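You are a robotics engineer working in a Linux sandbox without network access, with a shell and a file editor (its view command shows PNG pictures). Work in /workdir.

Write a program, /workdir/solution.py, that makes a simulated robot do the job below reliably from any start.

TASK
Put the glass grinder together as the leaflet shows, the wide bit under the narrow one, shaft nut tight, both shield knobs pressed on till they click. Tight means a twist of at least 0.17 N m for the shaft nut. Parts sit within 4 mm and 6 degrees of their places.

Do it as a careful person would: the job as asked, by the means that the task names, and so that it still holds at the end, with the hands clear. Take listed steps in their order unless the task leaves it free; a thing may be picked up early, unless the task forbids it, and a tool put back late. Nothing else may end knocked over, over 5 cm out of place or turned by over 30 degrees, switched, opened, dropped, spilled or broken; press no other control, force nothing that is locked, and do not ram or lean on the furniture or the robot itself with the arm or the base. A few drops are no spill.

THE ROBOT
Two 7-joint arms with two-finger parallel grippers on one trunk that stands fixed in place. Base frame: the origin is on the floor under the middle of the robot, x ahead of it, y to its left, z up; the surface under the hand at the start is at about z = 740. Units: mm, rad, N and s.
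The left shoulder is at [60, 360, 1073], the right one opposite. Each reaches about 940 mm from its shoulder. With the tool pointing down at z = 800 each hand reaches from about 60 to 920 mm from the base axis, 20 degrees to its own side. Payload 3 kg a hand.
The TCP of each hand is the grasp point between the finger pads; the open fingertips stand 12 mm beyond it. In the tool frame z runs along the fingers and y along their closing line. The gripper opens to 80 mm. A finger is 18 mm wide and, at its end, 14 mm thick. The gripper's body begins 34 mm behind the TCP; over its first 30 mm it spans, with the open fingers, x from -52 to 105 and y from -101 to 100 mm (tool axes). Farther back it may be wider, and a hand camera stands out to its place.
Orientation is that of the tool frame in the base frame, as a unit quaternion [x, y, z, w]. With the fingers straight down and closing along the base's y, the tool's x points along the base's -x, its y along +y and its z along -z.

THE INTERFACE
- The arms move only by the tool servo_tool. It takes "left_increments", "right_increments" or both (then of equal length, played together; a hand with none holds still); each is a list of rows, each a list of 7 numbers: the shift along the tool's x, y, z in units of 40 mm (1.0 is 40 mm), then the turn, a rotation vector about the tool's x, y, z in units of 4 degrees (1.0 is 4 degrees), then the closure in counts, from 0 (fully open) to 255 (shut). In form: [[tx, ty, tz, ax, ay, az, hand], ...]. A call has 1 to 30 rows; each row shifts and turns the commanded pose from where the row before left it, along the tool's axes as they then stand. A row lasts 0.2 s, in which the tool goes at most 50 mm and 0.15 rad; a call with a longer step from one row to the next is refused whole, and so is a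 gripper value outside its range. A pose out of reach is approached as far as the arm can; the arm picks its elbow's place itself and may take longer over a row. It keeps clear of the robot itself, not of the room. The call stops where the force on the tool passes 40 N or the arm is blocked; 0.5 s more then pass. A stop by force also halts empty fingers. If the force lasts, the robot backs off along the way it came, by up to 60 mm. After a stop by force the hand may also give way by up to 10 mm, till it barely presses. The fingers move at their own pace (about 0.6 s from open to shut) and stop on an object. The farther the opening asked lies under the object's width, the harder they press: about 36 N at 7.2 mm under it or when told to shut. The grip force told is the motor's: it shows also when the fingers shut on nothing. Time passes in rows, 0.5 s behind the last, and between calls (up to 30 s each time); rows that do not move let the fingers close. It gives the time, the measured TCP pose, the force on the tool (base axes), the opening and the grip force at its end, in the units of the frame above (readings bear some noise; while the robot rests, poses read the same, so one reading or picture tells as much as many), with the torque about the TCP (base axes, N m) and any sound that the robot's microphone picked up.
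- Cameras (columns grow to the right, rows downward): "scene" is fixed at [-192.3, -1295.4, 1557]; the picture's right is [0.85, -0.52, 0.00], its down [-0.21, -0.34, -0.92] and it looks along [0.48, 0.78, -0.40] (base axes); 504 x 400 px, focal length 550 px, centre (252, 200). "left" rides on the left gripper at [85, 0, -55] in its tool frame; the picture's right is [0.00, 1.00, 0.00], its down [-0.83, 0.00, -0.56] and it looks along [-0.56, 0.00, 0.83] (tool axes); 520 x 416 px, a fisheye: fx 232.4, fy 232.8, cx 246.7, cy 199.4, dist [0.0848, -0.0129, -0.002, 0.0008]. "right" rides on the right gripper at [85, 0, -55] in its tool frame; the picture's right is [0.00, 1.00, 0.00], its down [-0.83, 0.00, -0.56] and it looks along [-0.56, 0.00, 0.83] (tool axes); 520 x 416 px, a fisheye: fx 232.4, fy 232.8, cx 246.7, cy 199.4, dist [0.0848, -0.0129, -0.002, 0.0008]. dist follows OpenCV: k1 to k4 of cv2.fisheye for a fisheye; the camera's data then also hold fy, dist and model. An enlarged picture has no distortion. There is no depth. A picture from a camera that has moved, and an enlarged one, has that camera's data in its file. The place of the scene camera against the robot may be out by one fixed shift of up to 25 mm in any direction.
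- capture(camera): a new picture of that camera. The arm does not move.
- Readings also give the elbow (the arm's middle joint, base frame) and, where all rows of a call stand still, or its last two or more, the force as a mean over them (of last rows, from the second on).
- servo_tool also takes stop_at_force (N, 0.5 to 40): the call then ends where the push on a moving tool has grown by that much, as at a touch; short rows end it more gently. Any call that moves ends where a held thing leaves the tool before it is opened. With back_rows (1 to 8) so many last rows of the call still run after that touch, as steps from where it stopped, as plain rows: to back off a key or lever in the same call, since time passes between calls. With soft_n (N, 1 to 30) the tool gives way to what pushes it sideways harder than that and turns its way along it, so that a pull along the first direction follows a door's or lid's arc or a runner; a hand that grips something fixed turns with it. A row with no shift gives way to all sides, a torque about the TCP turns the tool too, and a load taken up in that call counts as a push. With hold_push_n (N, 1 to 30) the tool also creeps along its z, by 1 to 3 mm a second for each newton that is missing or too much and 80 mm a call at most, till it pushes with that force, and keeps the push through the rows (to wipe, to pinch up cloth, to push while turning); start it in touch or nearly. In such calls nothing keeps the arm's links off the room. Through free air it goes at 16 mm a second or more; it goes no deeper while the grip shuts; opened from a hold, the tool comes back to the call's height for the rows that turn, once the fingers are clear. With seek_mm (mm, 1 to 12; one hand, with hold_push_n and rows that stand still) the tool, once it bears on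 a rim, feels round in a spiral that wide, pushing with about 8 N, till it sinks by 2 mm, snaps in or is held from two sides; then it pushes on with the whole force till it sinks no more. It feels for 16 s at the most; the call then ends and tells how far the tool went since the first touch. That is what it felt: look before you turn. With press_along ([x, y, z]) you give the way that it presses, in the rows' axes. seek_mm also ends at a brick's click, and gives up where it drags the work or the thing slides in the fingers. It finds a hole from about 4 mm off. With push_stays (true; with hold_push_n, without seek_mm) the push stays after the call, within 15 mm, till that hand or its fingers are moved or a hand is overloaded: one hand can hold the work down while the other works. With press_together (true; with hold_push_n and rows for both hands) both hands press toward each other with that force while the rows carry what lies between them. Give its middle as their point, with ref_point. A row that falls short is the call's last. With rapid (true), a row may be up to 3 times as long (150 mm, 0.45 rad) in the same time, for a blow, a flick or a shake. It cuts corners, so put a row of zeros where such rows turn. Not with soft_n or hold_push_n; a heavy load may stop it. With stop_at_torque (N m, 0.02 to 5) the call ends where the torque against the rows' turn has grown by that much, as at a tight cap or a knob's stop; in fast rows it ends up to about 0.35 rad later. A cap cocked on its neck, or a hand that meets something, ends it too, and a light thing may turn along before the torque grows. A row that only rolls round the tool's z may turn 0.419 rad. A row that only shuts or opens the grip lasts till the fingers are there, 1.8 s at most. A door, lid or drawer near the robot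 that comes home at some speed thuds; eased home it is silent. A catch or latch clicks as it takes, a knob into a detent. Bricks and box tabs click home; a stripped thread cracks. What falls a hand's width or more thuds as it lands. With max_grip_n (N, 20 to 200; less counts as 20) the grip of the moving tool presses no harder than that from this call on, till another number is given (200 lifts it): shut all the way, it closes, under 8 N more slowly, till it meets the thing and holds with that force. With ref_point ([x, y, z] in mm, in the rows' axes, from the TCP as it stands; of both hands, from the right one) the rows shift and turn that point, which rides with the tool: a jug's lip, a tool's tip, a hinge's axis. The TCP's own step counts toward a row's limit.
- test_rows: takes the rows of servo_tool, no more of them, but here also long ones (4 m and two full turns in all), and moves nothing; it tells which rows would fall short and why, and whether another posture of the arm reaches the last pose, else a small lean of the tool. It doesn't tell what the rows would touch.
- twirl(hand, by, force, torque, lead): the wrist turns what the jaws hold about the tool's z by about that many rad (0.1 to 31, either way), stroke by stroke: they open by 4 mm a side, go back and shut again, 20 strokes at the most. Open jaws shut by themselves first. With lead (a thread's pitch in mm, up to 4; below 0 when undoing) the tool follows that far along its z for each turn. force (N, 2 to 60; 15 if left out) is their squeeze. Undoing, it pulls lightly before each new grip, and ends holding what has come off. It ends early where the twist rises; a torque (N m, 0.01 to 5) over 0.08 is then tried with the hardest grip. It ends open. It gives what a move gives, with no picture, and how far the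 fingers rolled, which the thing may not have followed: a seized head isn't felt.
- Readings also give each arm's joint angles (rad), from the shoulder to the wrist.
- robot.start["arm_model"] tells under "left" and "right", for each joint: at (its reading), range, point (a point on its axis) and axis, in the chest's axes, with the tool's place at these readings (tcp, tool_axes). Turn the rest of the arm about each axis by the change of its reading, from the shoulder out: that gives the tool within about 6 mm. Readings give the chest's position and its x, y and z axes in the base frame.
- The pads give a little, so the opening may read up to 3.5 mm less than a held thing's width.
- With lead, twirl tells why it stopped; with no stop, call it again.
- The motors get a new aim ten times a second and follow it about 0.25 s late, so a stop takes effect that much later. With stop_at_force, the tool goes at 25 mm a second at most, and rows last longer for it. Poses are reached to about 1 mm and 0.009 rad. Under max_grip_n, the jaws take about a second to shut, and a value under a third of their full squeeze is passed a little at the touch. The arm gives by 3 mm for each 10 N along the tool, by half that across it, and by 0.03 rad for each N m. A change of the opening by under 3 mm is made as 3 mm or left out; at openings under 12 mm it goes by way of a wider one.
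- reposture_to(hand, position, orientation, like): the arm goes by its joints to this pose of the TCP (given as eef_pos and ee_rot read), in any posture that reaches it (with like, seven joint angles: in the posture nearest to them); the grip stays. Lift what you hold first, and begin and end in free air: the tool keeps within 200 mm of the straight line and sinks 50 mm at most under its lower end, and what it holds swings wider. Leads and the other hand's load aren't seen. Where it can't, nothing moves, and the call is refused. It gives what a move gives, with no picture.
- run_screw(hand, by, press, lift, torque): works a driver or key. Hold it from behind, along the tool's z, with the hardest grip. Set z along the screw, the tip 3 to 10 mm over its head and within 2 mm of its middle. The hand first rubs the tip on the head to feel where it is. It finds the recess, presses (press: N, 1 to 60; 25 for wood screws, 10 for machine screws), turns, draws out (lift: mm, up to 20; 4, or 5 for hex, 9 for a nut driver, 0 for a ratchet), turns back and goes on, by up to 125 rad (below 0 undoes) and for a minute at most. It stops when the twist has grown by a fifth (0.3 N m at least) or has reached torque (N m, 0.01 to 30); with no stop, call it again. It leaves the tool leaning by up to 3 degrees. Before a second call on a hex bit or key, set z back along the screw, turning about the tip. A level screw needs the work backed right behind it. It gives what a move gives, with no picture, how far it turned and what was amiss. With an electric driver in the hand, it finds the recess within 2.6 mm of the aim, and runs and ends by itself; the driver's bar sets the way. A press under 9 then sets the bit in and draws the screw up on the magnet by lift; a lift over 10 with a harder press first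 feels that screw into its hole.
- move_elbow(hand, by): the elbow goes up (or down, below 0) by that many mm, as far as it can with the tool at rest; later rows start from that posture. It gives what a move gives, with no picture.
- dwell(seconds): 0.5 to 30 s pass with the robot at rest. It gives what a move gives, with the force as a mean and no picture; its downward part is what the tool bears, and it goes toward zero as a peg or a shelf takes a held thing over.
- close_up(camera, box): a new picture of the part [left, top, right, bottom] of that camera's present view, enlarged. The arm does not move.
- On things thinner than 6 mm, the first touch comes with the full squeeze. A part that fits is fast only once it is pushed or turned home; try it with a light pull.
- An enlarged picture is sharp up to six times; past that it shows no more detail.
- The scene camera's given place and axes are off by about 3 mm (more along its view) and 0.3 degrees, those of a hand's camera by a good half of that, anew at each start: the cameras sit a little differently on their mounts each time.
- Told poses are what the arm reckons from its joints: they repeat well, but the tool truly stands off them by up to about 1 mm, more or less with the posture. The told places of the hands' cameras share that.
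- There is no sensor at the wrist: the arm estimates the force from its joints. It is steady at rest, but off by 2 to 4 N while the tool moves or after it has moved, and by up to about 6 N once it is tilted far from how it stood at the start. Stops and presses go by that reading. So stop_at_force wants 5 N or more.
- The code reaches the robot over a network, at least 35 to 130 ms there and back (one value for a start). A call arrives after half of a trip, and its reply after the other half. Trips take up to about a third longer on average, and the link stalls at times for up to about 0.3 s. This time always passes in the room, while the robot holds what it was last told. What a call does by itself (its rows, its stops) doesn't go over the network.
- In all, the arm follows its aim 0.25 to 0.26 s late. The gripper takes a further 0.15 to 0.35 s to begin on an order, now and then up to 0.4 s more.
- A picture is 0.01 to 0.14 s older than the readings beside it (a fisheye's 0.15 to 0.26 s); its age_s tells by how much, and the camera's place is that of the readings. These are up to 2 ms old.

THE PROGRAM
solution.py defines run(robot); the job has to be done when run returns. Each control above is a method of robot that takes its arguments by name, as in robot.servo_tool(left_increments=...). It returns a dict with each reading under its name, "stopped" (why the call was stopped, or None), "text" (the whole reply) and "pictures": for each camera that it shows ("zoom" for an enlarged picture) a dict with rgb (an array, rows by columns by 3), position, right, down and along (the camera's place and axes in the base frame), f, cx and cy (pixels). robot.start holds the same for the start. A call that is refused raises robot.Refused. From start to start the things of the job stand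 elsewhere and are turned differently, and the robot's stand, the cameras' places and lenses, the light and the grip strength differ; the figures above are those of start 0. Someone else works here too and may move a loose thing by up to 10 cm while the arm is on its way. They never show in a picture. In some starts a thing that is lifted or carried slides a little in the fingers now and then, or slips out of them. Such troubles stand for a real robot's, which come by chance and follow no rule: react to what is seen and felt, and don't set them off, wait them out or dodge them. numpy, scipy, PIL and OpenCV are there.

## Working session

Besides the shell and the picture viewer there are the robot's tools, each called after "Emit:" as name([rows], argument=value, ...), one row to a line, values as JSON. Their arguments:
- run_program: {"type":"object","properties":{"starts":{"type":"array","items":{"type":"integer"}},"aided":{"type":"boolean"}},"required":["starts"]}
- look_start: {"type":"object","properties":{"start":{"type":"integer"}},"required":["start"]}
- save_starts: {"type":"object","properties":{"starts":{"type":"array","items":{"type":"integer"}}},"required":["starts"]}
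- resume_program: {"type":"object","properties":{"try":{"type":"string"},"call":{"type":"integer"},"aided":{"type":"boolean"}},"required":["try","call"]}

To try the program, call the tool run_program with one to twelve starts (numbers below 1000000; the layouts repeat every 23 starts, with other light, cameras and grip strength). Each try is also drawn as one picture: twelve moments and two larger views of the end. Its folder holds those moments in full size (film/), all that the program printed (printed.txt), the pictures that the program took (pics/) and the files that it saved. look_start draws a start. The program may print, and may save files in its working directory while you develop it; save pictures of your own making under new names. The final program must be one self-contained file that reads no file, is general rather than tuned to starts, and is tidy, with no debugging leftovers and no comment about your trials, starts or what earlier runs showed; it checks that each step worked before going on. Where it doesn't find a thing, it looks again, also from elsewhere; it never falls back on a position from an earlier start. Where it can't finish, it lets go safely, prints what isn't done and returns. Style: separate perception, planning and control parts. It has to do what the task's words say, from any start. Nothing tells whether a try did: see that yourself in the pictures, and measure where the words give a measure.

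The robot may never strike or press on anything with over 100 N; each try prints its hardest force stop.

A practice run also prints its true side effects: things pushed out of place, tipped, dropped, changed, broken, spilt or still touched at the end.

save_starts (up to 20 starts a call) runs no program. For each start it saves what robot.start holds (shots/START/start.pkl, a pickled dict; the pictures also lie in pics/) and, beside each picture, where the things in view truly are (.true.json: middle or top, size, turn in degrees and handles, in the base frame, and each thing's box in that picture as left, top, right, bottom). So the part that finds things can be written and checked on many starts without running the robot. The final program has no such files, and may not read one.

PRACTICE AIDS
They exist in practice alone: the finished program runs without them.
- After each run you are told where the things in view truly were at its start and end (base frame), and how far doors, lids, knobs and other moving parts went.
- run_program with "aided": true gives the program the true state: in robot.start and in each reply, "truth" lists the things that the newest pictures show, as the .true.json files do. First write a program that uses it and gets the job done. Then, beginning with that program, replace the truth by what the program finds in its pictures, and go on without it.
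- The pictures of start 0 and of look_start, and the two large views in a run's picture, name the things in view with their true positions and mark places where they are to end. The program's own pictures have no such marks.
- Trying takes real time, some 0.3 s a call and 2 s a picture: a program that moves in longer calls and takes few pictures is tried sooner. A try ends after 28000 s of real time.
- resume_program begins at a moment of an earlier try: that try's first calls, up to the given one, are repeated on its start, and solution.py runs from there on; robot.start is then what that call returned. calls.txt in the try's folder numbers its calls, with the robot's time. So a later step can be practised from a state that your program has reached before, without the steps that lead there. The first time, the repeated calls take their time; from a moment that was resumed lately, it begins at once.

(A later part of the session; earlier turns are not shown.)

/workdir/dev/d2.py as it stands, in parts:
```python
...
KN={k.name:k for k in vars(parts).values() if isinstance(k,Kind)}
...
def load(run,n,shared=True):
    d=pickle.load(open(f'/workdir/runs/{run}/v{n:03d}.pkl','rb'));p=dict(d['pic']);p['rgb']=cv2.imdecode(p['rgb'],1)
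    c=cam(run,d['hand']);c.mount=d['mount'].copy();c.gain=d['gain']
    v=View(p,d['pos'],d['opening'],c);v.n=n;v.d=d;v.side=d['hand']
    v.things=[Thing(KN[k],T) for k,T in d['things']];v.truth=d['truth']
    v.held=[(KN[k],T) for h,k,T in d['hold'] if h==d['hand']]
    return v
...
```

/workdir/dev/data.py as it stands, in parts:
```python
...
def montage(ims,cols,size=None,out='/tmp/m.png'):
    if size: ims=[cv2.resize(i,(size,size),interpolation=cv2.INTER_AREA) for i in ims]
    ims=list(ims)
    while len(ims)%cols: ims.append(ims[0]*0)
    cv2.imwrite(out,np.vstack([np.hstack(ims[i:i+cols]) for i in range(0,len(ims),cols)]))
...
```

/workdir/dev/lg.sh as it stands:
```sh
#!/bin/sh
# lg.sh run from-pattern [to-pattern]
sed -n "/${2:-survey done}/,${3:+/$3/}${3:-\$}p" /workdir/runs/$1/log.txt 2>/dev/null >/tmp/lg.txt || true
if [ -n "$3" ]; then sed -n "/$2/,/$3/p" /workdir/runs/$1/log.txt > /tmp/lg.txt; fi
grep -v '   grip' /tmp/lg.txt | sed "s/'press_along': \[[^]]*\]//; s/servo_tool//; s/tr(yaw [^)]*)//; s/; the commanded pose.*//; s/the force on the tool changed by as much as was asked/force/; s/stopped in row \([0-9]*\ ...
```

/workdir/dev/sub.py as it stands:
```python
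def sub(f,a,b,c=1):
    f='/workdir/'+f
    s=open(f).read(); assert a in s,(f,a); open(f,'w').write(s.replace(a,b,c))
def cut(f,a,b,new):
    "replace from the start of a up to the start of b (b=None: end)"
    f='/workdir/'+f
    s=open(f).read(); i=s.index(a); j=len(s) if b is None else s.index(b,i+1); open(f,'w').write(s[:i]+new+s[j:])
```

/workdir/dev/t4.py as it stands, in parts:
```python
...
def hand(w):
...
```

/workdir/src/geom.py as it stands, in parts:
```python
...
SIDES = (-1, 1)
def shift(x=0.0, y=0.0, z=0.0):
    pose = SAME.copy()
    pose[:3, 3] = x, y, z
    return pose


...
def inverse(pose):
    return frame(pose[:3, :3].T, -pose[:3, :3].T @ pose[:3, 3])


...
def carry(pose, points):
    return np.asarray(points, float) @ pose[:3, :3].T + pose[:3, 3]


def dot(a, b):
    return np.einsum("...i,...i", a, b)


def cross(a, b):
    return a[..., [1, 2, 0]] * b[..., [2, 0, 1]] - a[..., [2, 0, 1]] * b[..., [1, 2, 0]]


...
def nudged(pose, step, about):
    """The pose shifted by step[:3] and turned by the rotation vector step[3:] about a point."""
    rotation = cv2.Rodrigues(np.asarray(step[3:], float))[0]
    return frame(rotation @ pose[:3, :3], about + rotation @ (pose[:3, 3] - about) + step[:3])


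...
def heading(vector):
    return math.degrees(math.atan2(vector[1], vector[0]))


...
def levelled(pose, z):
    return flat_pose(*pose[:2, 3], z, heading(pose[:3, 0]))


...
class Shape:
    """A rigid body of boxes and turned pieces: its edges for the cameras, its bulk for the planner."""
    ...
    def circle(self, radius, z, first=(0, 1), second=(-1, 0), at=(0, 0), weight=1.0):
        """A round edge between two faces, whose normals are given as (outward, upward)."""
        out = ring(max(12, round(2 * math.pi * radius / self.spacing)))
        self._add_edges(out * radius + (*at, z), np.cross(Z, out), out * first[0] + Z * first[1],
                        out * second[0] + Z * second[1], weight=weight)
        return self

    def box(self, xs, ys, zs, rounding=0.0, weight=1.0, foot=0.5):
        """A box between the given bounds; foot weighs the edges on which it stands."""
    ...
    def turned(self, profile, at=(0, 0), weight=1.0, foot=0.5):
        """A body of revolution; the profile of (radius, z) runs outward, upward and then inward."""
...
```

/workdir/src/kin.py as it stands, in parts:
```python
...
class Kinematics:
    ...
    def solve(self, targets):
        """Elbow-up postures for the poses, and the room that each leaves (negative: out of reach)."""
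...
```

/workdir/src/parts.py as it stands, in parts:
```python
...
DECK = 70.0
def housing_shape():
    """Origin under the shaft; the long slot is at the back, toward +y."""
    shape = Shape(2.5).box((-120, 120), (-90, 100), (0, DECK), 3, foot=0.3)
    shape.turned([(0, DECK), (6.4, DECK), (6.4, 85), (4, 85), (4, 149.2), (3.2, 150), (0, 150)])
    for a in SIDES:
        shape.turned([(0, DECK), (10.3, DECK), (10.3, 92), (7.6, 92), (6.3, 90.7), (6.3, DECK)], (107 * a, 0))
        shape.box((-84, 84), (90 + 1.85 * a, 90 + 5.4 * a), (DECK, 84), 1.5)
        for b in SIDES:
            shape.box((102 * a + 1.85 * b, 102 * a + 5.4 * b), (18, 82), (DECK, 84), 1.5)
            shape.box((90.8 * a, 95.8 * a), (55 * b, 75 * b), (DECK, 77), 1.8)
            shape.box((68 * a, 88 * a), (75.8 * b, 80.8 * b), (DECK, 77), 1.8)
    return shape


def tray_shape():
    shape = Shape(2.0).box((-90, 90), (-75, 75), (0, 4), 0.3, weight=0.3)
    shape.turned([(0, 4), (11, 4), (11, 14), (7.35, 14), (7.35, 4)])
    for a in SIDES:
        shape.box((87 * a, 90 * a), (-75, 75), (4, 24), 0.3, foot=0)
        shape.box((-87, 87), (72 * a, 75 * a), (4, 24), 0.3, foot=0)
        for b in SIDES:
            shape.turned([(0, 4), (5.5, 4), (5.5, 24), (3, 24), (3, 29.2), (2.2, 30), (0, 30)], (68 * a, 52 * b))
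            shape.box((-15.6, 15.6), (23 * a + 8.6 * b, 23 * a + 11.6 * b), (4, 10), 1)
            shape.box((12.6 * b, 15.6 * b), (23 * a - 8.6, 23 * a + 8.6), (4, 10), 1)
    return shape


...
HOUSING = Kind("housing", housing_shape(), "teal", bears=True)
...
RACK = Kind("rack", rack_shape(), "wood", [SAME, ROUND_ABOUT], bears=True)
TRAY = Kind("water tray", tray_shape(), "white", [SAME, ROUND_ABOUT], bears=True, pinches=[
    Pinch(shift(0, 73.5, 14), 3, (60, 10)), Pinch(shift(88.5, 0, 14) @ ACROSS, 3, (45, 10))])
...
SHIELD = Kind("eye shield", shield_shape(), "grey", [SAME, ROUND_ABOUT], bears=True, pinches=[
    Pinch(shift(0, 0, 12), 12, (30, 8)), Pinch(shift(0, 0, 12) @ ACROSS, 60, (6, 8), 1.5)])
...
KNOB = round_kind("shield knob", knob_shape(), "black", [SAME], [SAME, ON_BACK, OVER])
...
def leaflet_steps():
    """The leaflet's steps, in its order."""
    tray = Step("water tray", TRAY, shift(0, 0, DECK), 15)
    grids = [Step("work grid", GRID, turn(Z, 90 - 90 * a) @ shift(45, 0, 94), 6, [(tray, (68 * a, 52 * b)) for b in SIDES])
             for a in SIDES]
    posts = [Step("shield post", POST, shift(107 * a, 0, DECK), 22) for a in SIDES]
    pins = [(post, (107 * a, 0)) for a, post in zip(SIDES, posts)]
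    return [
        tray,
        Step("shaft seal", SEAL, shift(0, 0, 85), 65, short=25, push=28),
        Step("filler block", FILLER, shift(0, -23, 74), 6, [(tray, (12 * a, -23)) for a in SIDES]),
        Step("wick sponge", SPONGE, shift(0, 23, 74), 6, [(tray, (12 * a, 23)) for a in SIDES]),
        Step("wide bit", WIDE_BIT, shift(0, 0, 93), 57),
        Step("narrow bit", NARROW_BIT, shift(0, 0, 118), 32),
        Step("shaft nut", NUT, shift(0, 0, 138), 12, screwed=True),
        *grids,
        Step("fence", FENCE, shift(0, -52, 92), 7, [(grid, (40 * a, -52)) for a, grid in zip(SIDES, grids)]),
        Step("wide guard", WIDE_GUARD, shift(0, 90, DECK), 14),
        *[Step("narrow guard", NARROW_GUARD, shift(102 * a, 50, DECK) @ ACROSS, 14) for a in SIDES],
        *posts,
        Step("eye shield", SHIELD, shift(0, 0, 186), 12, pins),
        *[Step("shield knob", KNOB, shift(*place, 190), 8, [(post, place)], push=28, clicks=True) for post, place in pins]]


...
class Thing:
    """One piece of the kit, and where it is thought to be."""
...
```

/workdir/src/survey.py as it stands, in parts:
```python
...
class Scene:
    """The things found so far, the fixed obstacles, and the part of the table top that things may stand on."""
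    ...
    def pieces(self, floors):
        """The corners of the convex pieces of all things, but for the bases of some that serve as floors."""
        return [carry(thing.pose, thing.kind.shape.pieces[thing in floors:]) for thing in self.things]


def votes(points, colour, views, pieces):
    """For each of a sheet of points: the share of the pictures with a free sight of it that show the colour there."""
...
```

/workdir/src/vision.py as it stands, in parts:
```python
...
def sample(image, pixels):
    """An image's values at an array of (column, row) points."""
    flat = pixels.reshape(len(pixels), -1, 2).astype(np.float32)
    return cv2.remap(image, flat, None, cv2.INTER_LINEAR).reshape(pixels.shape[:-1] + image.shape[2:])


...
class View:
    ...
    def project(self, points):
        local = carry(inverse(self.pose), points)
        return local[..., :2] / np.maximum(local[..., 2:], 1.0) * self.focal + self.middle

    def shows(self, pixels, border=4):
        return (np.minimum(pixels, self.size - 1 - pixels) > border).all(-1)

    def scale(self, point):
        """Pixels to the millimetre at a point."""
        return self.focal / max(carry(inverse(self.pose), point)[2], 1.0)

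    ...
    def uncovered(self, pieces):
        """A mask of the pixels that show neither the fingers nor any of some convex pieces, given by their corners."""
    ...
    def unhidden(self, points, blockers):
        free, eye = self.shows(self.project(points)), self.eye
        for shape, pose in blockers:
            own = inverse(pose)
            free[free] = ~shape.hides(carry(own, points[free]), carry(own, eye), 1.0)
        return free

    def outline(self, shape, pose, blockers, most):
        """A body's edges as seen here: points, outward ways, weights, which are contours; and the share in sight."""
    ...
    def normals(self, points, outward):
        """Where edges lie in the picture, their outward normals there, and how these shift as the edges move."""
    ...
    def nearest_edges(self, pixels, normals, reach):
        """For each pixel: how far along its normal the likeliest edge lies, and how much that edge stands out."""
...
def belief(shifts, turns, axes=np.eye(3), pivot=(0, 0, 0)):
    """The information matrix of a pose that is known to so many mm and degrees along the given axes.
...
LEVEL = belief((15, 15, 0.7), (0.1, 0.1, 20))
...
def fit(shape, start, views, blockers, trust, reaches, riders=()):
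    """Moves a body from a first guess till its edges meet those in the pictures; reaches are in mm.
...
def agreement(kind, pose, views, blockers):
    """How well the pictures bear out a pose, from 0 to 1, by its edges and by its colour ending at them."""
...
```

View /tmp/m1.png

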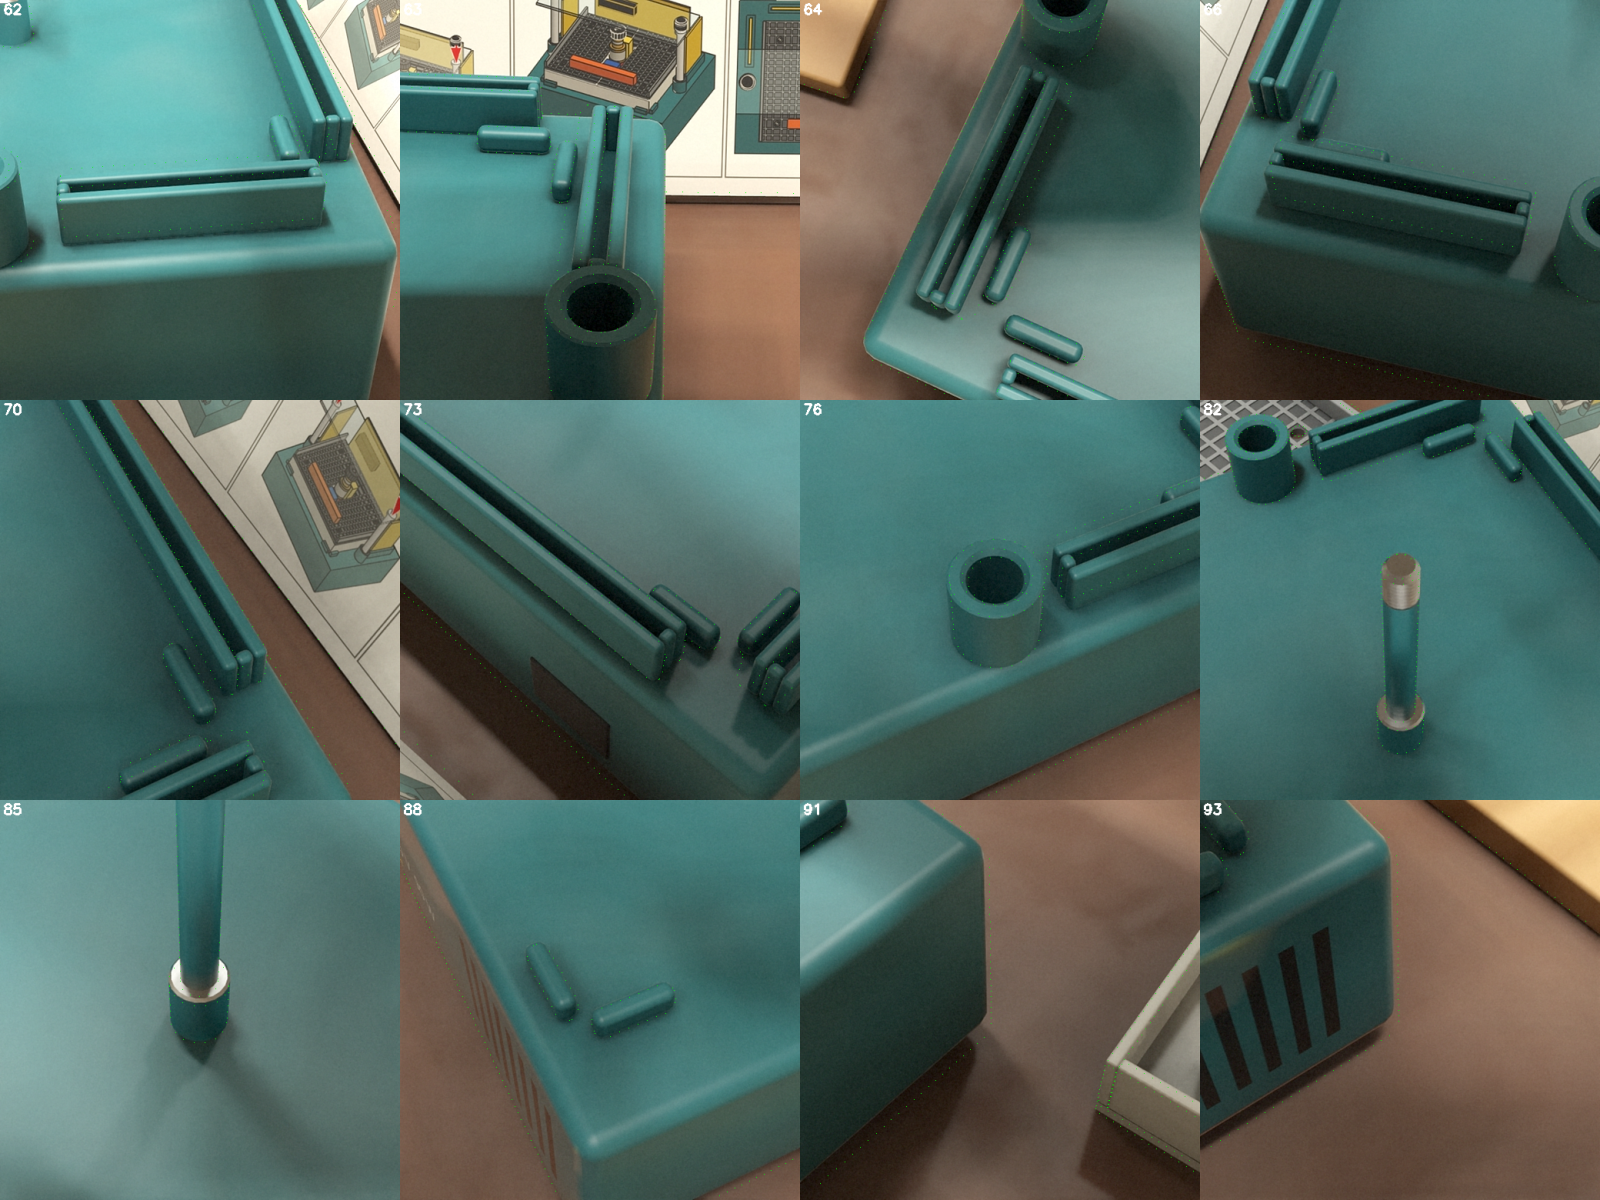

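```bash
cd /workdir/dev; cat > ba2.py <<'E'
# parametric bundle adjustment with the current pipeline
from d2 import *
from scipy.spatial import cKDTree
def adjust(make,params,free,groups,reaches=(2.5,2,1.5,1,1,.7,.7,.5),sig=3.0,level=True,vs=(0.5,0.1)):
    "groups: list of [pose, views, blockers]"
    p=dict(params);nv=sum(len(g[1]) for g in groups)
    corr={id(v):np.zeros(6) for g in groups for v in g[1]};tools={id(v):v.tool.copy() for g in groups for v in g[1]}
    for reach in reaches:
        sh=make(**p);ds=[make(**{**p,k:p[k]+0.03}) for k in free]
        n=len(free)+6*len(groups)+6*nv;N=np.zeros((n,n));b=np.zeros(n);o=len(free)+6*len(groups);res=[]
        for i,k in enumerate(free): N[i,i]+=1/sig**2;b[i]+=(params[k]-p[k])/sig**2
        for gi,(pose,views,bl) in enumerate(groups):
            g=len(free)+6*gi;N[g:g+6,g:g+6]+=belief((50,50,0.01 if level else 5),(0.002,0.002,50) if level else (5,5,50));c=carry(pose,sh.centre)
            for v in views:
                eye=carry(inverse(pose),v.eye);rows=v.shows(v.project(carry(pose,sh.edges[:,:3])))
                pr=np.diag(1/np.array([vs[0]]*3+[np.radians(vs[1])]*3)**2);N[o:o+6,o:o+6]+=pr;b[o:o+6]-=pr@corr[id(v)];v.o=o;o+=6
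                P,out,w,con=sh.outline(sh.edges[rows],eye)
                if len(P)<5: continue
                ok=v.unhidden(carry(pose,P),[v.hand]+bl);P,out,w=P[ok],out[ok],w[ok]
                if len(P)<5: continue
                W=carry(pose,P);px,nr,pull=v.normals(W,out@pose[:3,:3].T);sc=v.scale(W.mean(0));span=max(2,round(reach*sc))
                off,st=v.nearest_edges(px,nr,span);wt=w*st/(st+.025)/(1+(off/(.35*span))**2)/(0.1+.25/sc)**2*0.15
                pull=pull/sc;J=np.zeros((len(P),n))
                for i,d in enumerate(ds):
                    Q=d.outline(d.edges[v.shows(v.project(carry(pose,d.edges[:,:3])),-5)],eye)[0];dist,j=cKDTree(Q).query(P)
                    J[:,i]=np.where(dist<.1,dot(pull,(Q[j]-P)@pose[:3,:3].T)/.03,0)
                J[:,g:g+6]=np.hstack([pull,cross(W-c,pull)]);J[:,v.o:v.o+6]=-np.hstack([pull,cross(W-v.eye,pull)])
                N+=J.T@(J*wt[:,None]);b+=J.T@(wt*off/sc);res.append(((wt*(off/sc)**2).sum()/wt.sum())**.5)
        x=np.linalg.solve(N,b);C=np.linalg.inv(N)
        for i,k in enumerate(free): p[k]+=x[i]
        for gi,g in enumerate(groups):
            g[0]=nudged(g[0],x[len(free)+6*gi:][:6],carry(g[0],sh.centre))
            for v in g[1]:
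                corr[id(v)]+=x[v.o:v.o+6];t=tools[id(v)];v.tool=nudged(t,corr[id(v)],carry(t,v.camera.mount[:3,3]));v.hand=(v.hand[0],v.tool)
    print(' '.join('%s=%.2f(%.2f)'%(k,p[k],C[i,i]**.5) for i,k in enumerate(free)),'rms %.2f'%np.mean(res))
    cs=np.array(list(corr.values()));print('view corr rms',(cs.std(0)*[1,1,1,57,57,57]).round(2))
    return p
def group(run,ns,kind,which=0):
    vs=[load(run,n) for n in ns];import copy
    for v in vs: v.camera=copy.copy(v.camera);v.camera.mount=v.d['mount'].copy()
    ts=[t for t in vs[-1].things if t.kind is kind];t=ts[which]
    return [levelled(t.pose,round(t.pose[2,3]/7)*7-2),vs,[x.body for x in vs[-1].things if x is not t]]
def draw(shape,g,ns,cols=3,size=520,z=2):
    ims=[]
    for v in g[1]:
        if v.n not in ns: continue
        im=cv2.resize((255*(v.rgb[:,:,::-1]/255.)**.65).astype(np.uint8),None,fx=z,fy=z,interpolation=cv2.INTER_CUBIC)
        P,o,w,c,s=v.outline(shape,g[0],[v.hand]+g[2],3000)
        for (a,b),k in zip((v.project(P)+.5)*z,c): cv2.circle(im,(int(a),int(b)),z-1,(0,0,255) if k else (255,0,255),-1)
        im=np.ascontiguousarray(im[::-1,::-1]);cv2.putText(im,str(v.n),(4,36),0,1.2,(255,255,255),2);ims.append(im)
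    montage(ims,cols,size)
E
cat > t24.py <<'E'
from ba2 import *
def make(hx,y0,y1,z0,deck,rd,sx,sr,sz,sc,by,bl,gi,go,rz,rr,ax,a0,a1,lx0,lx1,ly0,ly1,lz,lr,sh,shz,top):
    shape = Shape(2.5).box((-hx, hx), (y0, y1), (z0, deck), rd, foot=0.6)
    shape.turned([(0, deck), (sh, deck), (sh, shz), (4, shz), (4, top-.8), (3.2, top), (0, top)])
    for a in SIDES:
        shape.turned([(0, deck), (sr, deck), (sr, sz), (sc, sz), (6.3, sz-1.3), (6.3, deck)], (sx * a, 0))
        shape.box((-bl, bl), (by + gi * a, by + go * a), (deck, rz), rr)
        for b in SIDES:
            shape.box((ax * a + gi * b, ax * a + go * b), (a0, a1), (deck, rz), rr)
            shape.box((lx0 * a, lx1 * a), (55 * b, 75 * b), (deck, lz), lr)
            shape.box((68 * a, 88 * a), (ly0 * b, ly1 * b), (deck, lz), lr)
    return shape
P=dict(hx=120,y0=-90,y1=100,z0=6,deck=70,rd=3,sx=107,sr=10.3,sz=92,sc=7.6,by=90,bl=84,gi=1.85,go=5.4,rz=84,rr=1.5,ax=104,a0=18,a1=82,lx0=90.8,lx1=95.8,ly0=75.8,ly1=80.8,lz=77,lr=1.8,sh=6.4,shz=85,top=150)
if __name__=='__main__':
    g=group('035_start4',range(62,98),HOUSING)
    p=adjust(make,P,[k for k in P if k not in('rr','lr')],[g]);print(carry(g[0],(0,5,75)),heading(g[0][:3,0]),g[0][2,3])
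    draw(make(**p),g,[63,64,66,71,88,93])
E
time python3 t24.py; cp /tmp/m.png /tmp/m1.png
```

```text
hx=119.84(0.06) y0=-89.77(0.07) y1=99.93(0.09) z0=5.26(0.27) deck=69.90(0.15) rd=4.40(0.15) sx=107.10(0.06) sr=10.46(0.02) sz=91.75(0.15) sc=6.52(0.05) by=90.07(0.05) bl=83.76(0.07) gi=1.78(0.02) go=5.45(0.02) rz=84.40(0.15) ax=105.12(0.05) a0=18.27(0.05) a1=81.77(0.07) lx0=91.00(0.06) lx1=96.01(0.06) ly0=75.96(0.06) ly1=80.94(0.07) lz=77.21(0.16) sh=6.42(0.04) shz=85.35(0.24) top=150.10(0.19) rms 0.09
view corr rms [0.25 0.21 0.19 0.03 0.04 0.03]
[703.35 195.34 815.  ] -93.85925918840593 740.0000314280345
real	0m11.918s
user	0m21.244s
sys	0m0.128s
```

View /tmp/m1.png

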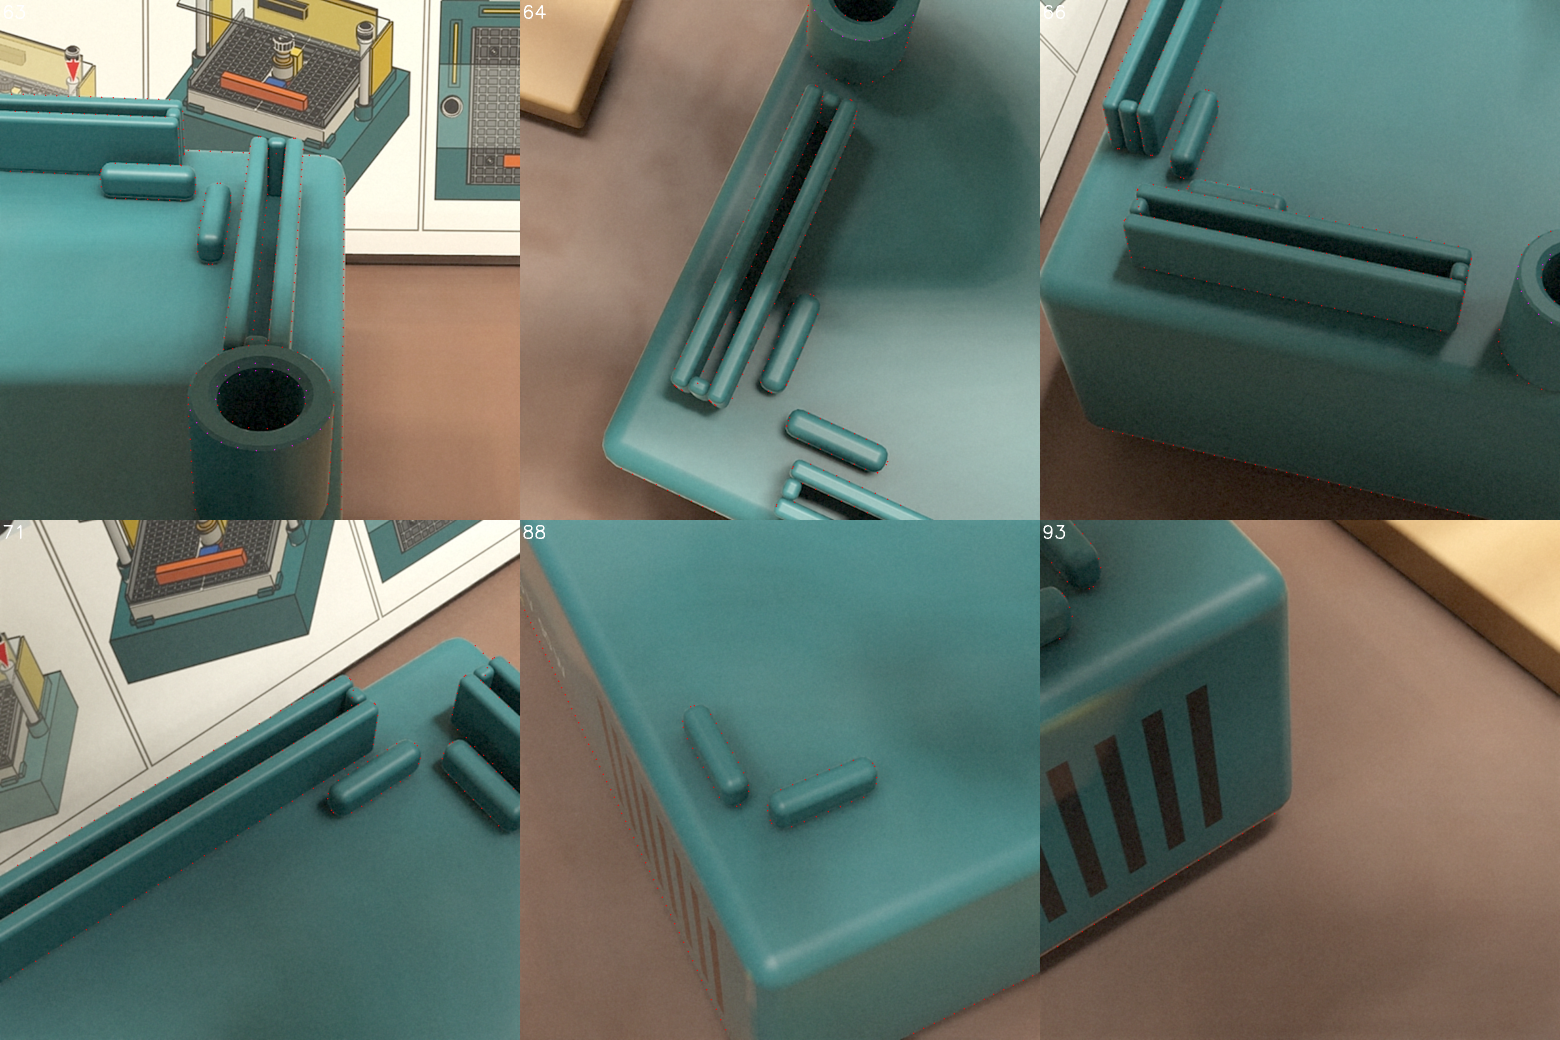

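```bash
cd /workdir/dev; python3 - <<'E'
from sub import *
cut('src/parts.py','    shape = Shape(2.5).box((-120, 120), (-90, 100), (0, DECK), 3, foot=0.3)','def tray_shape','''    shape = Shape(2.5).box((-120, 120), (-90, 100), (5, DECK), 4.6).box((-110, 110), (-80, 90), (0, 5), weight=0)
    shape.turned([(0, DECK), (6.4, DECK), (6.4, 85), (4, 85), (4, 149.2), (3.2, 150), (0, 150)])
    for a in SIDES:
        shape.turned([(0, DECK), (10.5, DECK), (10.5, 92), (7.7, 92), (6.4, 90.9), (6.4, DECK)], (107 * a, 0))
        shape.box((-83.8, 83.8), (90 + 1.8 * a, 90 + 5.45 * a), (DECK, 84.2), 1.5)
        for b in SIDES:
            shape.box((105 * a + 1.8 * b, 105 * a + 5.45 * b), (18.2, 81.8), (DECK, 84.2), 1.5)
            shape.box((91 * a, 96 * a), (55 * b, 75 * b), (DECK, 77), 1.8)
            shape.box((68 * a, 88 * a), (76 * b, 81 * b), (DECK, 77), 1.8)
    return shape


''')
sub('src/parts.py','shift(102 * a, 50, DECK)','shift(105 * a, 50, DECK)')
E
sed -i 's/cv2.circle(im,(int(a),int(b)),z-1,(0,0,255) if k else (255,0,255),-1)/cv2.circle(im,(int(a),int(b)),z,(0,255,0) if k else (255,0,255),-1)/' ba2.py
cat > t25.py <<'E'
from ba2 import *
ims=[]
for kind,ns,sel,which in ((TRAY,range(98,110),[98,102,105,108],0),(SHIELD,range(110,120),[110,112,115,118],0),(RACK,range(120,124),[120,121],0),(KNOB,[124,125],[124,125],0)):
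    g=group('035_start4',ns,kind,which)
    g[0]=fit(kind.shape,g[0],g[1],g[2],LEVEL,(2,1.5,1,.7,.7));print(kind.name,g[0][:3,3],[round(agreement(kind,g[0],[v],g[2]),2) for v in g[1]])
    draw(kind.shape,g,sel,len(sel),400);ims.append(cv2.imread('/tmp/m.png'))
cv2.imwrite('/tmp/m1.png',np.vstack([ims[0],ims[1],np.hstack(ims[2:])]))
E
python3 t25.py
```

```text
water tray [536.72 438.18 739.83] [np.float64(0.18), np.float64(0.18), np.float64(0.22), np.float64(0.32), np.float64(0.35), np.float64(0.5), np.float64(0.3), np.float64(0.39), np.float64(0.44), np.float64(0.47), np.float64(0.56), np.float64(0.58)]
eye shield [558.5  655.71 739.55] [np.float64(0.72), np.float64(0.67), np.float64(0.76), np.float64(0.67), np.float64(0.65), np.float64(0.6), np.float64(0.83), np.float64(0.68), np.float64(0.73), np.float64(0.81)]
rack [ 836.93 -170.74  740.13] [np.float64(0.44), np.float64(0.42), np.float64(0.52), np.float64(0.68)]
shield knob [802.52 -40.99 740.83] [np.float64(0.82), np.float64(0.55)]
```

View /tmp/m1.png

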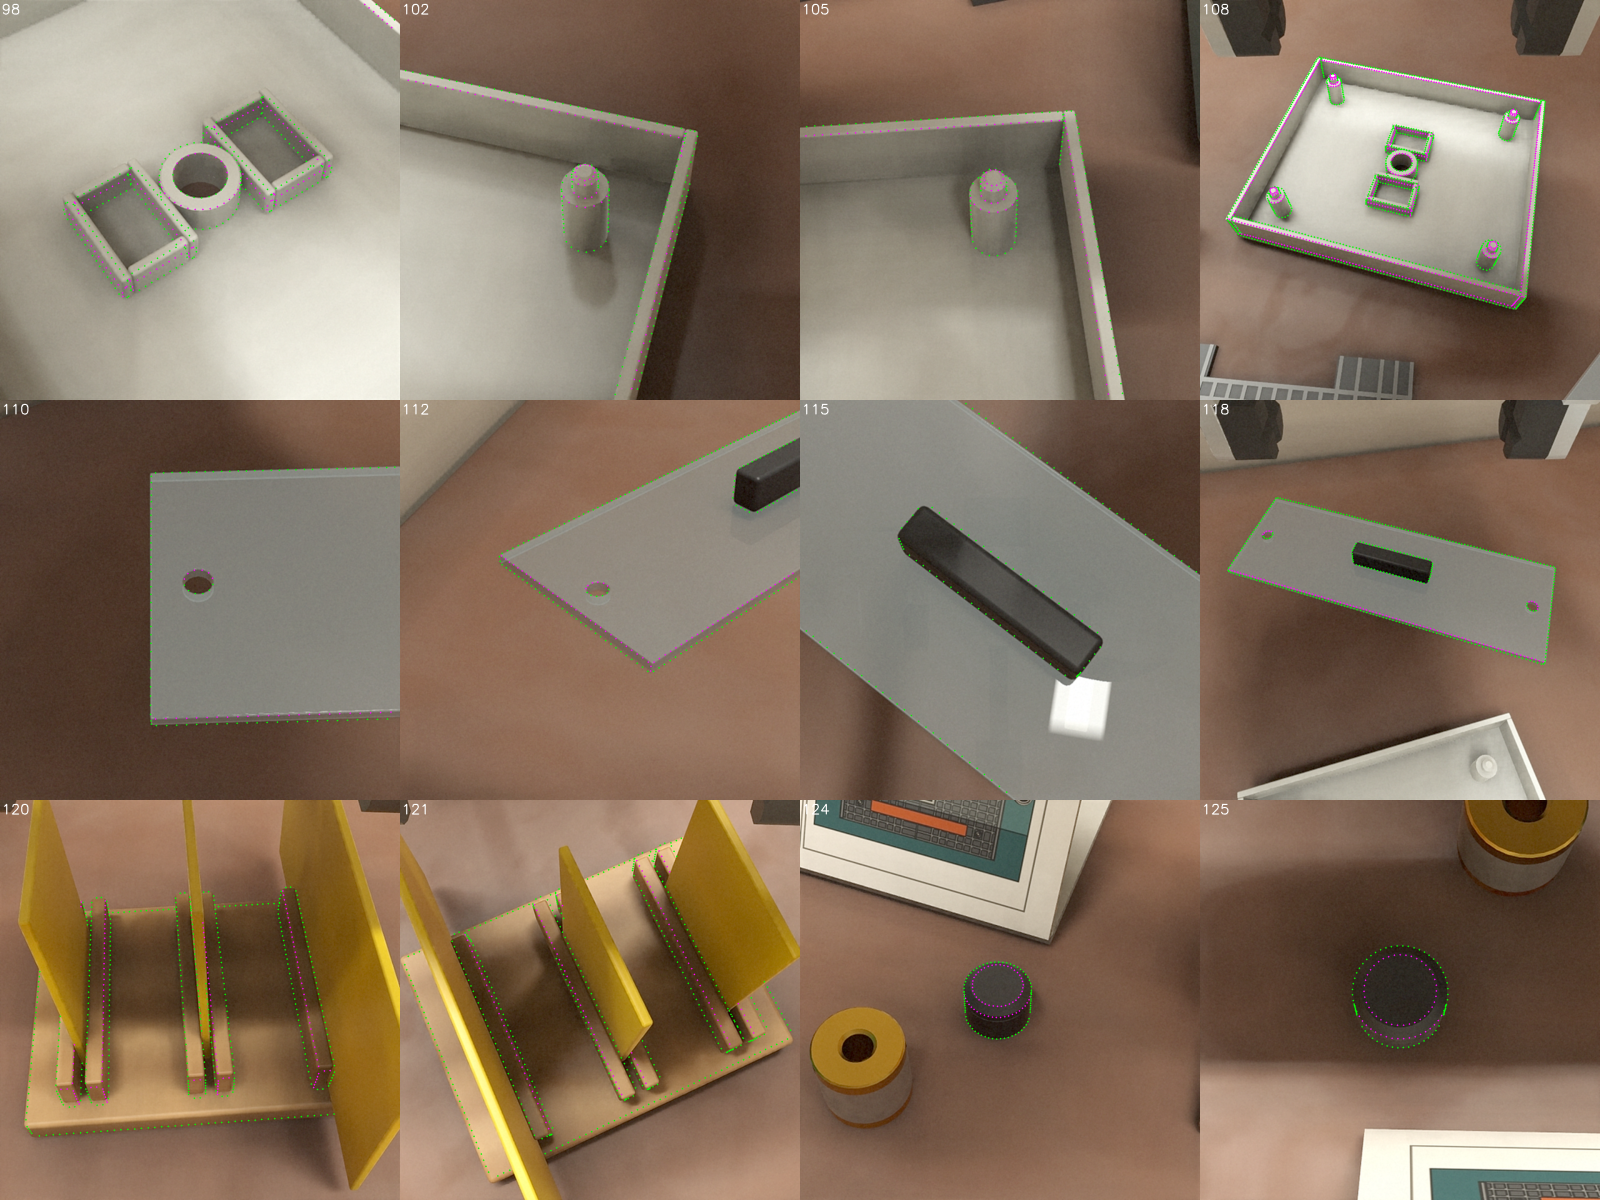

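```bash
cd /workdir/dev; W=170 ./lg.sh 034_start4 'state04' 'state05' | head -12; echo; grep -n 'MISHAP\|=====' ../runs/034_start7/log.txt | grep -v 'no way\|no hand\|nowhere' | cut -c1-130 | sed -n '1,45p'; python3 - <<'E'
from d2 import *
import glob
last=None
for f in sorted(glob.glob('/workdir/runs/034_start7/v*.pkl')):
    d=pickle.load(open(f,'rb'));p=sorted(tuple(t['centre']) for t in d['truth'] if 'post' in t['name'])
    if len(p)==2 and p!=last: print(f[-8:],d['call'],p);last=p
E
```

```text
[102 c503 t773] ===== wide bit state04_503.pkl cpu 42 real 474
[102 c503 t773] route wide bit [765. -15. 753.] ('3.5', 'left', '[764. -16. 767.] yaw -141 lean 15', 'direct [699. 196. 860.] yaw -4 lean 15') 2.8s
[103 c509 t787] refit wide bit [764.4 -15.9 752.6] yaw -20.5 tilt 0.2 err [-34.6 -59.9 0.6] d [-0.2 -0.7 0. -0. 0. 0.1] s 0.01 [102]
[103 c509 t787] MISHAP the wide bit is not where it was
[111 c544 t857] examine wide bit [799. 44.2 752.7] yaw -1.1 tilt 0.2 err [-0. 0.2 0.7] score 0.80 0.2s
[111 c544 t857] route wide bit [799. 44. 753.] None 7.9s
[111 c544 t857] MISHAP no hand can bring the wide bit to its seat
[111 c545 t867] route wide bit [799. 44. 753.] None 8.0s
[111 c545 t867] MISHAP no hand can bring the wide bit to its seat
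[111 c546 t877] route wide bit [799. 44. 753.] None 7.9s
[111 c546 t877] MISHAP no hand can bring the wide bit to its seat
[111 c547 t888] route wide bit [799. 44. 753.] None 8.5s

24:[62 c212 t310] ===== water tray state00_212.pkl cpu 12 real 156
39:[71 c254 t365] ===== shaft seal state01_254.pkl cpu 14 real 193
72:[81 c333 t501] ===== filler block state02_333.pkl cpu 36 real 301
97:[91 c400 t608] ===== wick sponge state03_400.pkl cpu 48 real 372
114:[98 c439 t665] ===== wide bit state04_439.pkl cpu 50 real 411
138:[106 c498 t761] ===== narrow bit state05_498.pkl cpu 55 real 484
153:[113 c533 t807] ===== shaft nut state06_533.pkl cpu 58 real 522
180:[122 c610 t1064] ===== work grid state07_610.pkl cpu 61 real 812
197:[128 c650 t1112] ===== work grid state08_650.pkl cpu 62 real 848
213:[134 c686 t1160] ===== fence state09_686.pkl cpu 63 real 890
230:[140 c726 t1209] ===== wide guard state10_726.pkl cpu 65 real 929
248:[148 c775 t1280] ===== narrow guard state11_775.pkl cpu 67 real 997
274:[161 c857 t1403] MISHAP the narrow guard is not in its seat
285:[165 c885 t1446] MISHAP the narrow guard met something on its way down
298:[173 c922 t1499] MISHAP the narrow guard is not in its seat
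307:[182 c959 t1580] ===== narrow guard state12_959.pkl cpu 100 real 1318
323:[182 c959 t1580] ===== shield post state13_959.pkl cpu 245 real 1464
327:[183 c964 t1616] MISHAP the shield post is not where it was
330:[184 c970 t1624] MISHAP the shield post is not where it was
401:[448 c1917 t3181] ===== shield post state14_1917.pkl cpu 295 real 2426
494:[790 c3129 t5149] ===== eye shield state15_3129.pkl cpu 348 real 3674
520:[800 c3176 t5209] MISHAP the eye shield is not where it was
543:[887 c3482 t5687] ===== shield knob state16_3482.pkl cpu 359 real 4071
547:[888 c3488 t5702] MISHAP the left arm did not get through: out of reach
567:[898 c3542 t5819] MISHAP the shield knob is not in its seat
569:[898 c3545 t5829] MISHAP the left arm did not get through: out of reach
579:[901 c3573 t5876] MISHAP the right arm did not get through: stopped in row 6 (right hand): the force on the tool passed its li
583:[901 c3575 t5880] MISHAP the right arm did not get through: stopped in row 3 (right hand): the force on the tool passed its li
588:[901 c3578 t5884] MISHAP the right arm did not get through: stopped in row 3 (right hand): the force on the tool passed its li
593:[901 c3581 t5889] MISHAP the right arm did not get through: stopped in row 3 (right hand): the force on the tool passed its li
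v000.pkl 3 [(653.0, -130.0, 818.0), (654.0, -185.0, 818.0)]
v887.pkl 3487 [(649.0, -133.0, 818.0), (654.0, -185.0, 818.0)]
v890.pkl 3505 [(665.0, -181.0, 818.0), (667.0, -124.0, 818.0)]
v898.pkl 3553 [(603.0, -140.0, 818.0), (603.0, -85.0, 818.0)]
v900.pkl 3572 [(374.0, 36.0, 818.0), (417.0, 60.0, 818.0)]
```

```bash
cd /workdir/dev; for s in 2 9 11; do grep -h 'examine\|NOT FOUND' ../runs/032_start$s/log.txt | grep 'tray\|eye sh\|narrow bit' | cut -c1-130 | sed "s/^/$s /"; done; cat chk.py | head -30
```

```text
2 [36 c121 t185] examine water tray [533.6 495.1 755.5] yaw 153.9 tilt 0.5 err [0.6 0.1 0.5] tr(yaw -26.0 tilt 0) score 0.38 2.1s
2 [38 c127 t195] examine water tray [646.5 755.9 755. ] yaw 179.0 tilt 0.1 err [113.5 260.9   0. ] tr(yaw -26.0 tilt 0) score 0.03 0
2 [38 c127 t195] NOT FOUND water tray
2 [41 c138 t215] examine eye shield [721.6 578.1 751.8] yaw 95.8 tilt 0.3 err [  62.6 -143.9    1.8] tr(yaw -29.0 tilt 0) score 0.22
2 [43 c145 t227] examine eye shield [863.4 593.  752.5] yaw 30.0 tilt 0.7 err [ 204.4 -129.     2.5] tr(yaw -29.0 tilt 0) score 0.24
2 [45 c151 t237] examine eye shield [468.7 471.8 749. ] yaw 64.1 tilt 0.4 err [-190.3 -250.2   -1. ] tr(yaw -29.0 tilt 0) score 0.13
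2 [45 c151 t237] NOT FOUND eye shield
2 [67 c234 t393] examine narrow bit [590.8  96.6 748. ] yaw 3.9 tilt 90.2 err [-0.2  0.6  0. ] tr(yaw 4.0 tilt 90) score 0.73 0.2s
9 [36 c123 t187] examine water tray [544.  539.9 755.6] yaw 1.8 tilt 0.1 err [-0.  -0.1  0.6] tr(yaw -178.0 tilt 0) score 0.55 2.2s
9 [38 c130 t203] examine water tray [999.5 392.3 754.6] yaw 88.8 tilt 0.7 err [ 455.5 -147.7   -0.4] tr(yaw -178.0 tilt 0) score 0.0
9 [40 c137 t213] examine water tray [911.5 153.4 755.4] yaw 90.5 tilt 0.3 err [ 367.5 -386.6    0.4] tr(yaw -178.0 tilt 0) score 0.1
9 [43 c148 t232] examine eye shield [900.3 572.  752.1] yaw 84.8 tilt 0.1 err [ 227.3 -202.     2.1] tr(yaw 161.0 tilt 0) score 0.33
9 [46 c159 t253] examine eye shield [733.5 518.7 751. ] yaw 103.6 tilt 0.4 err [  60.5 -255.3    1. ] tr(yaw 161.0 tilt 0) score 0.2
9 [48 c167 t268] examine eye shield [873.2 120.8 749.3] yaw 90.9 tilt 0.2 err [ 200.2 -653.2   -0.7] tr(yaw 161.0 tilt 0) score 0.18
9 [48 c167 t268] NOT FOUND eye shield
9 [65 c233 t389] examine narrow bit [796.3 166.8 749.3] yaw -2.6 tilt 0.0 err [ 0.3 -0.2 -0.7] tr(yaw -94.0 tilt 0) score 0.79 0.3s
11 [36 c124 t177] examine water tray [562.1 440.8 755.5] yaw 93.8 tilt 0.0 err [ 0.1 -0.2  0.5] tr(yaw -86.0 tilt 0) score 0.61 2.2s
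11 [38 c130 t188] examine eye shield [657.9 662.  750.4] yaw 159.0 tilt 0.2 err [-0.1 -0.   0.4] tr(yaw -21.0 tilt 0) score 0.82 0.2s
11 [54 c195 t308] examine narrow bit [802.  -20.  744.9] yaw 85.8 tilt 90.0 err [109.  116.   -5.1] tr(yaw -168.0 tilt 0) score 0.64 
from d2 import *
for run in sys.argv[1:]:
    run=os.path.basename(run);s=int(run.split('start')[1]);L=open(f'/workdir/runs/{run}/log.txt').read()
    try: d=pickle.load(open(f'/workdir/runs/{run}/scene.pkl','rb'))
    except Exception: print(run,'NO SCENE',L[-300:]);continue
    th=[Thing(KN[k],T) for k,T in d['things']];bad=[];errs=[]
    for t in truth(s):
        k=KINDS.get(t['name'])
        if k is None: continue
        c=[x for x in th if x.kind is k]
        e=min([x.centre-t['centre'] for x in c],key=length) if c else np.full(3,999)
        errs.append(e)
        if length(e)>2.5: bad.append('%s %s'%(k.name,e.round()))
    errs=np.array(errs);errs=errs[np.linalg.norm(errs,axis=1)<5]
    sc=[(l.split('examine ')[1].split(' [')[0].split()[-1],l.split('score ')[1][:4]) for l in L.split('\n') if 'examine' in l and 'survey done' not in L[:L.index(l)]]
    print(run[4:],'mean',errs.mean(0).round(1),'sd',errs.std(0).round(1),bad,'nut/knobs',[sum(x.kind is k for x in th) for k in (NUT,KNOB)],'low',[a+b[1:] for a,b in sc if float(b)<0.6],'mish',L.count('MISHAP'),L.split('END')[-1].strip()[:40])
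```

```bash
cd /workdir/dev; cat > t26.py <<'E'
from d2 import *
def sc_of(run):
    d=pickle.load(open(f'/workdir/runs/{run}/scene.pkl','rb'));sc=Scene();sc.high=d['high']
    sc.things=[Thing(KN[k],T) for k,T in d['things']];return sc,d
def overviews(run):
    sc,d=sc_of(run);vs=[load(run,n) for n in range(6,24)]
    for v in vs: v.camera.gain=d['gains'][v.side=='right'];v.camera.mount=d['mounts'][v.side=='right']
    return sc,vs
if __name__=='__main__':
    ims=[]
    for run in sys.argv[1:]:
        sc,vs=overviews(run);print(sc.high);sc.things=sc.things[:9]
        cells=sc.cells(4.0)+Z*2
        acc=np.zeros((*cells.shape[:2],3));n=np.zeros(cells.shape[:2])
        for v in vs:
            px=v.project(cells);ok=v.shows(px)*sample(v.uncovered(sc.pieces(())),px);acc+=sample(v.rgb,px)*ok[...,None];n+=ok
        im=(acc/(n[...,None]+1e-3))[::-1,::-1,::-1].astype(np.uint8);g=(255*votes(cells,'grey',vs,sc.pieces(()))[::-1,::-1]).astype(np.uint8)
        ims.append(np.hstack([im,cv2.cvtColor(g,cv2.COLOR_GRAY2BGR)]))
    W=max(i.shape[1] for i in ims);cv2.imwrite('/tmp/m1.png',cv2.resize(np.vstack([np.pad(i,((0,0),(0,W-i.shape[1]),(0,0))) for i in ims]),None,fx=1.7,fy=1.7))
E
python3 t26.py 032_start2 032_start9 032_start1; python3 d2.py 032_start11 4 -300 52 53 21 22; cp /tmp/m.png /tmp/m2.png
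```

```text
[1048.  848.]
[1048.  896.]
[1096.  744.]
```

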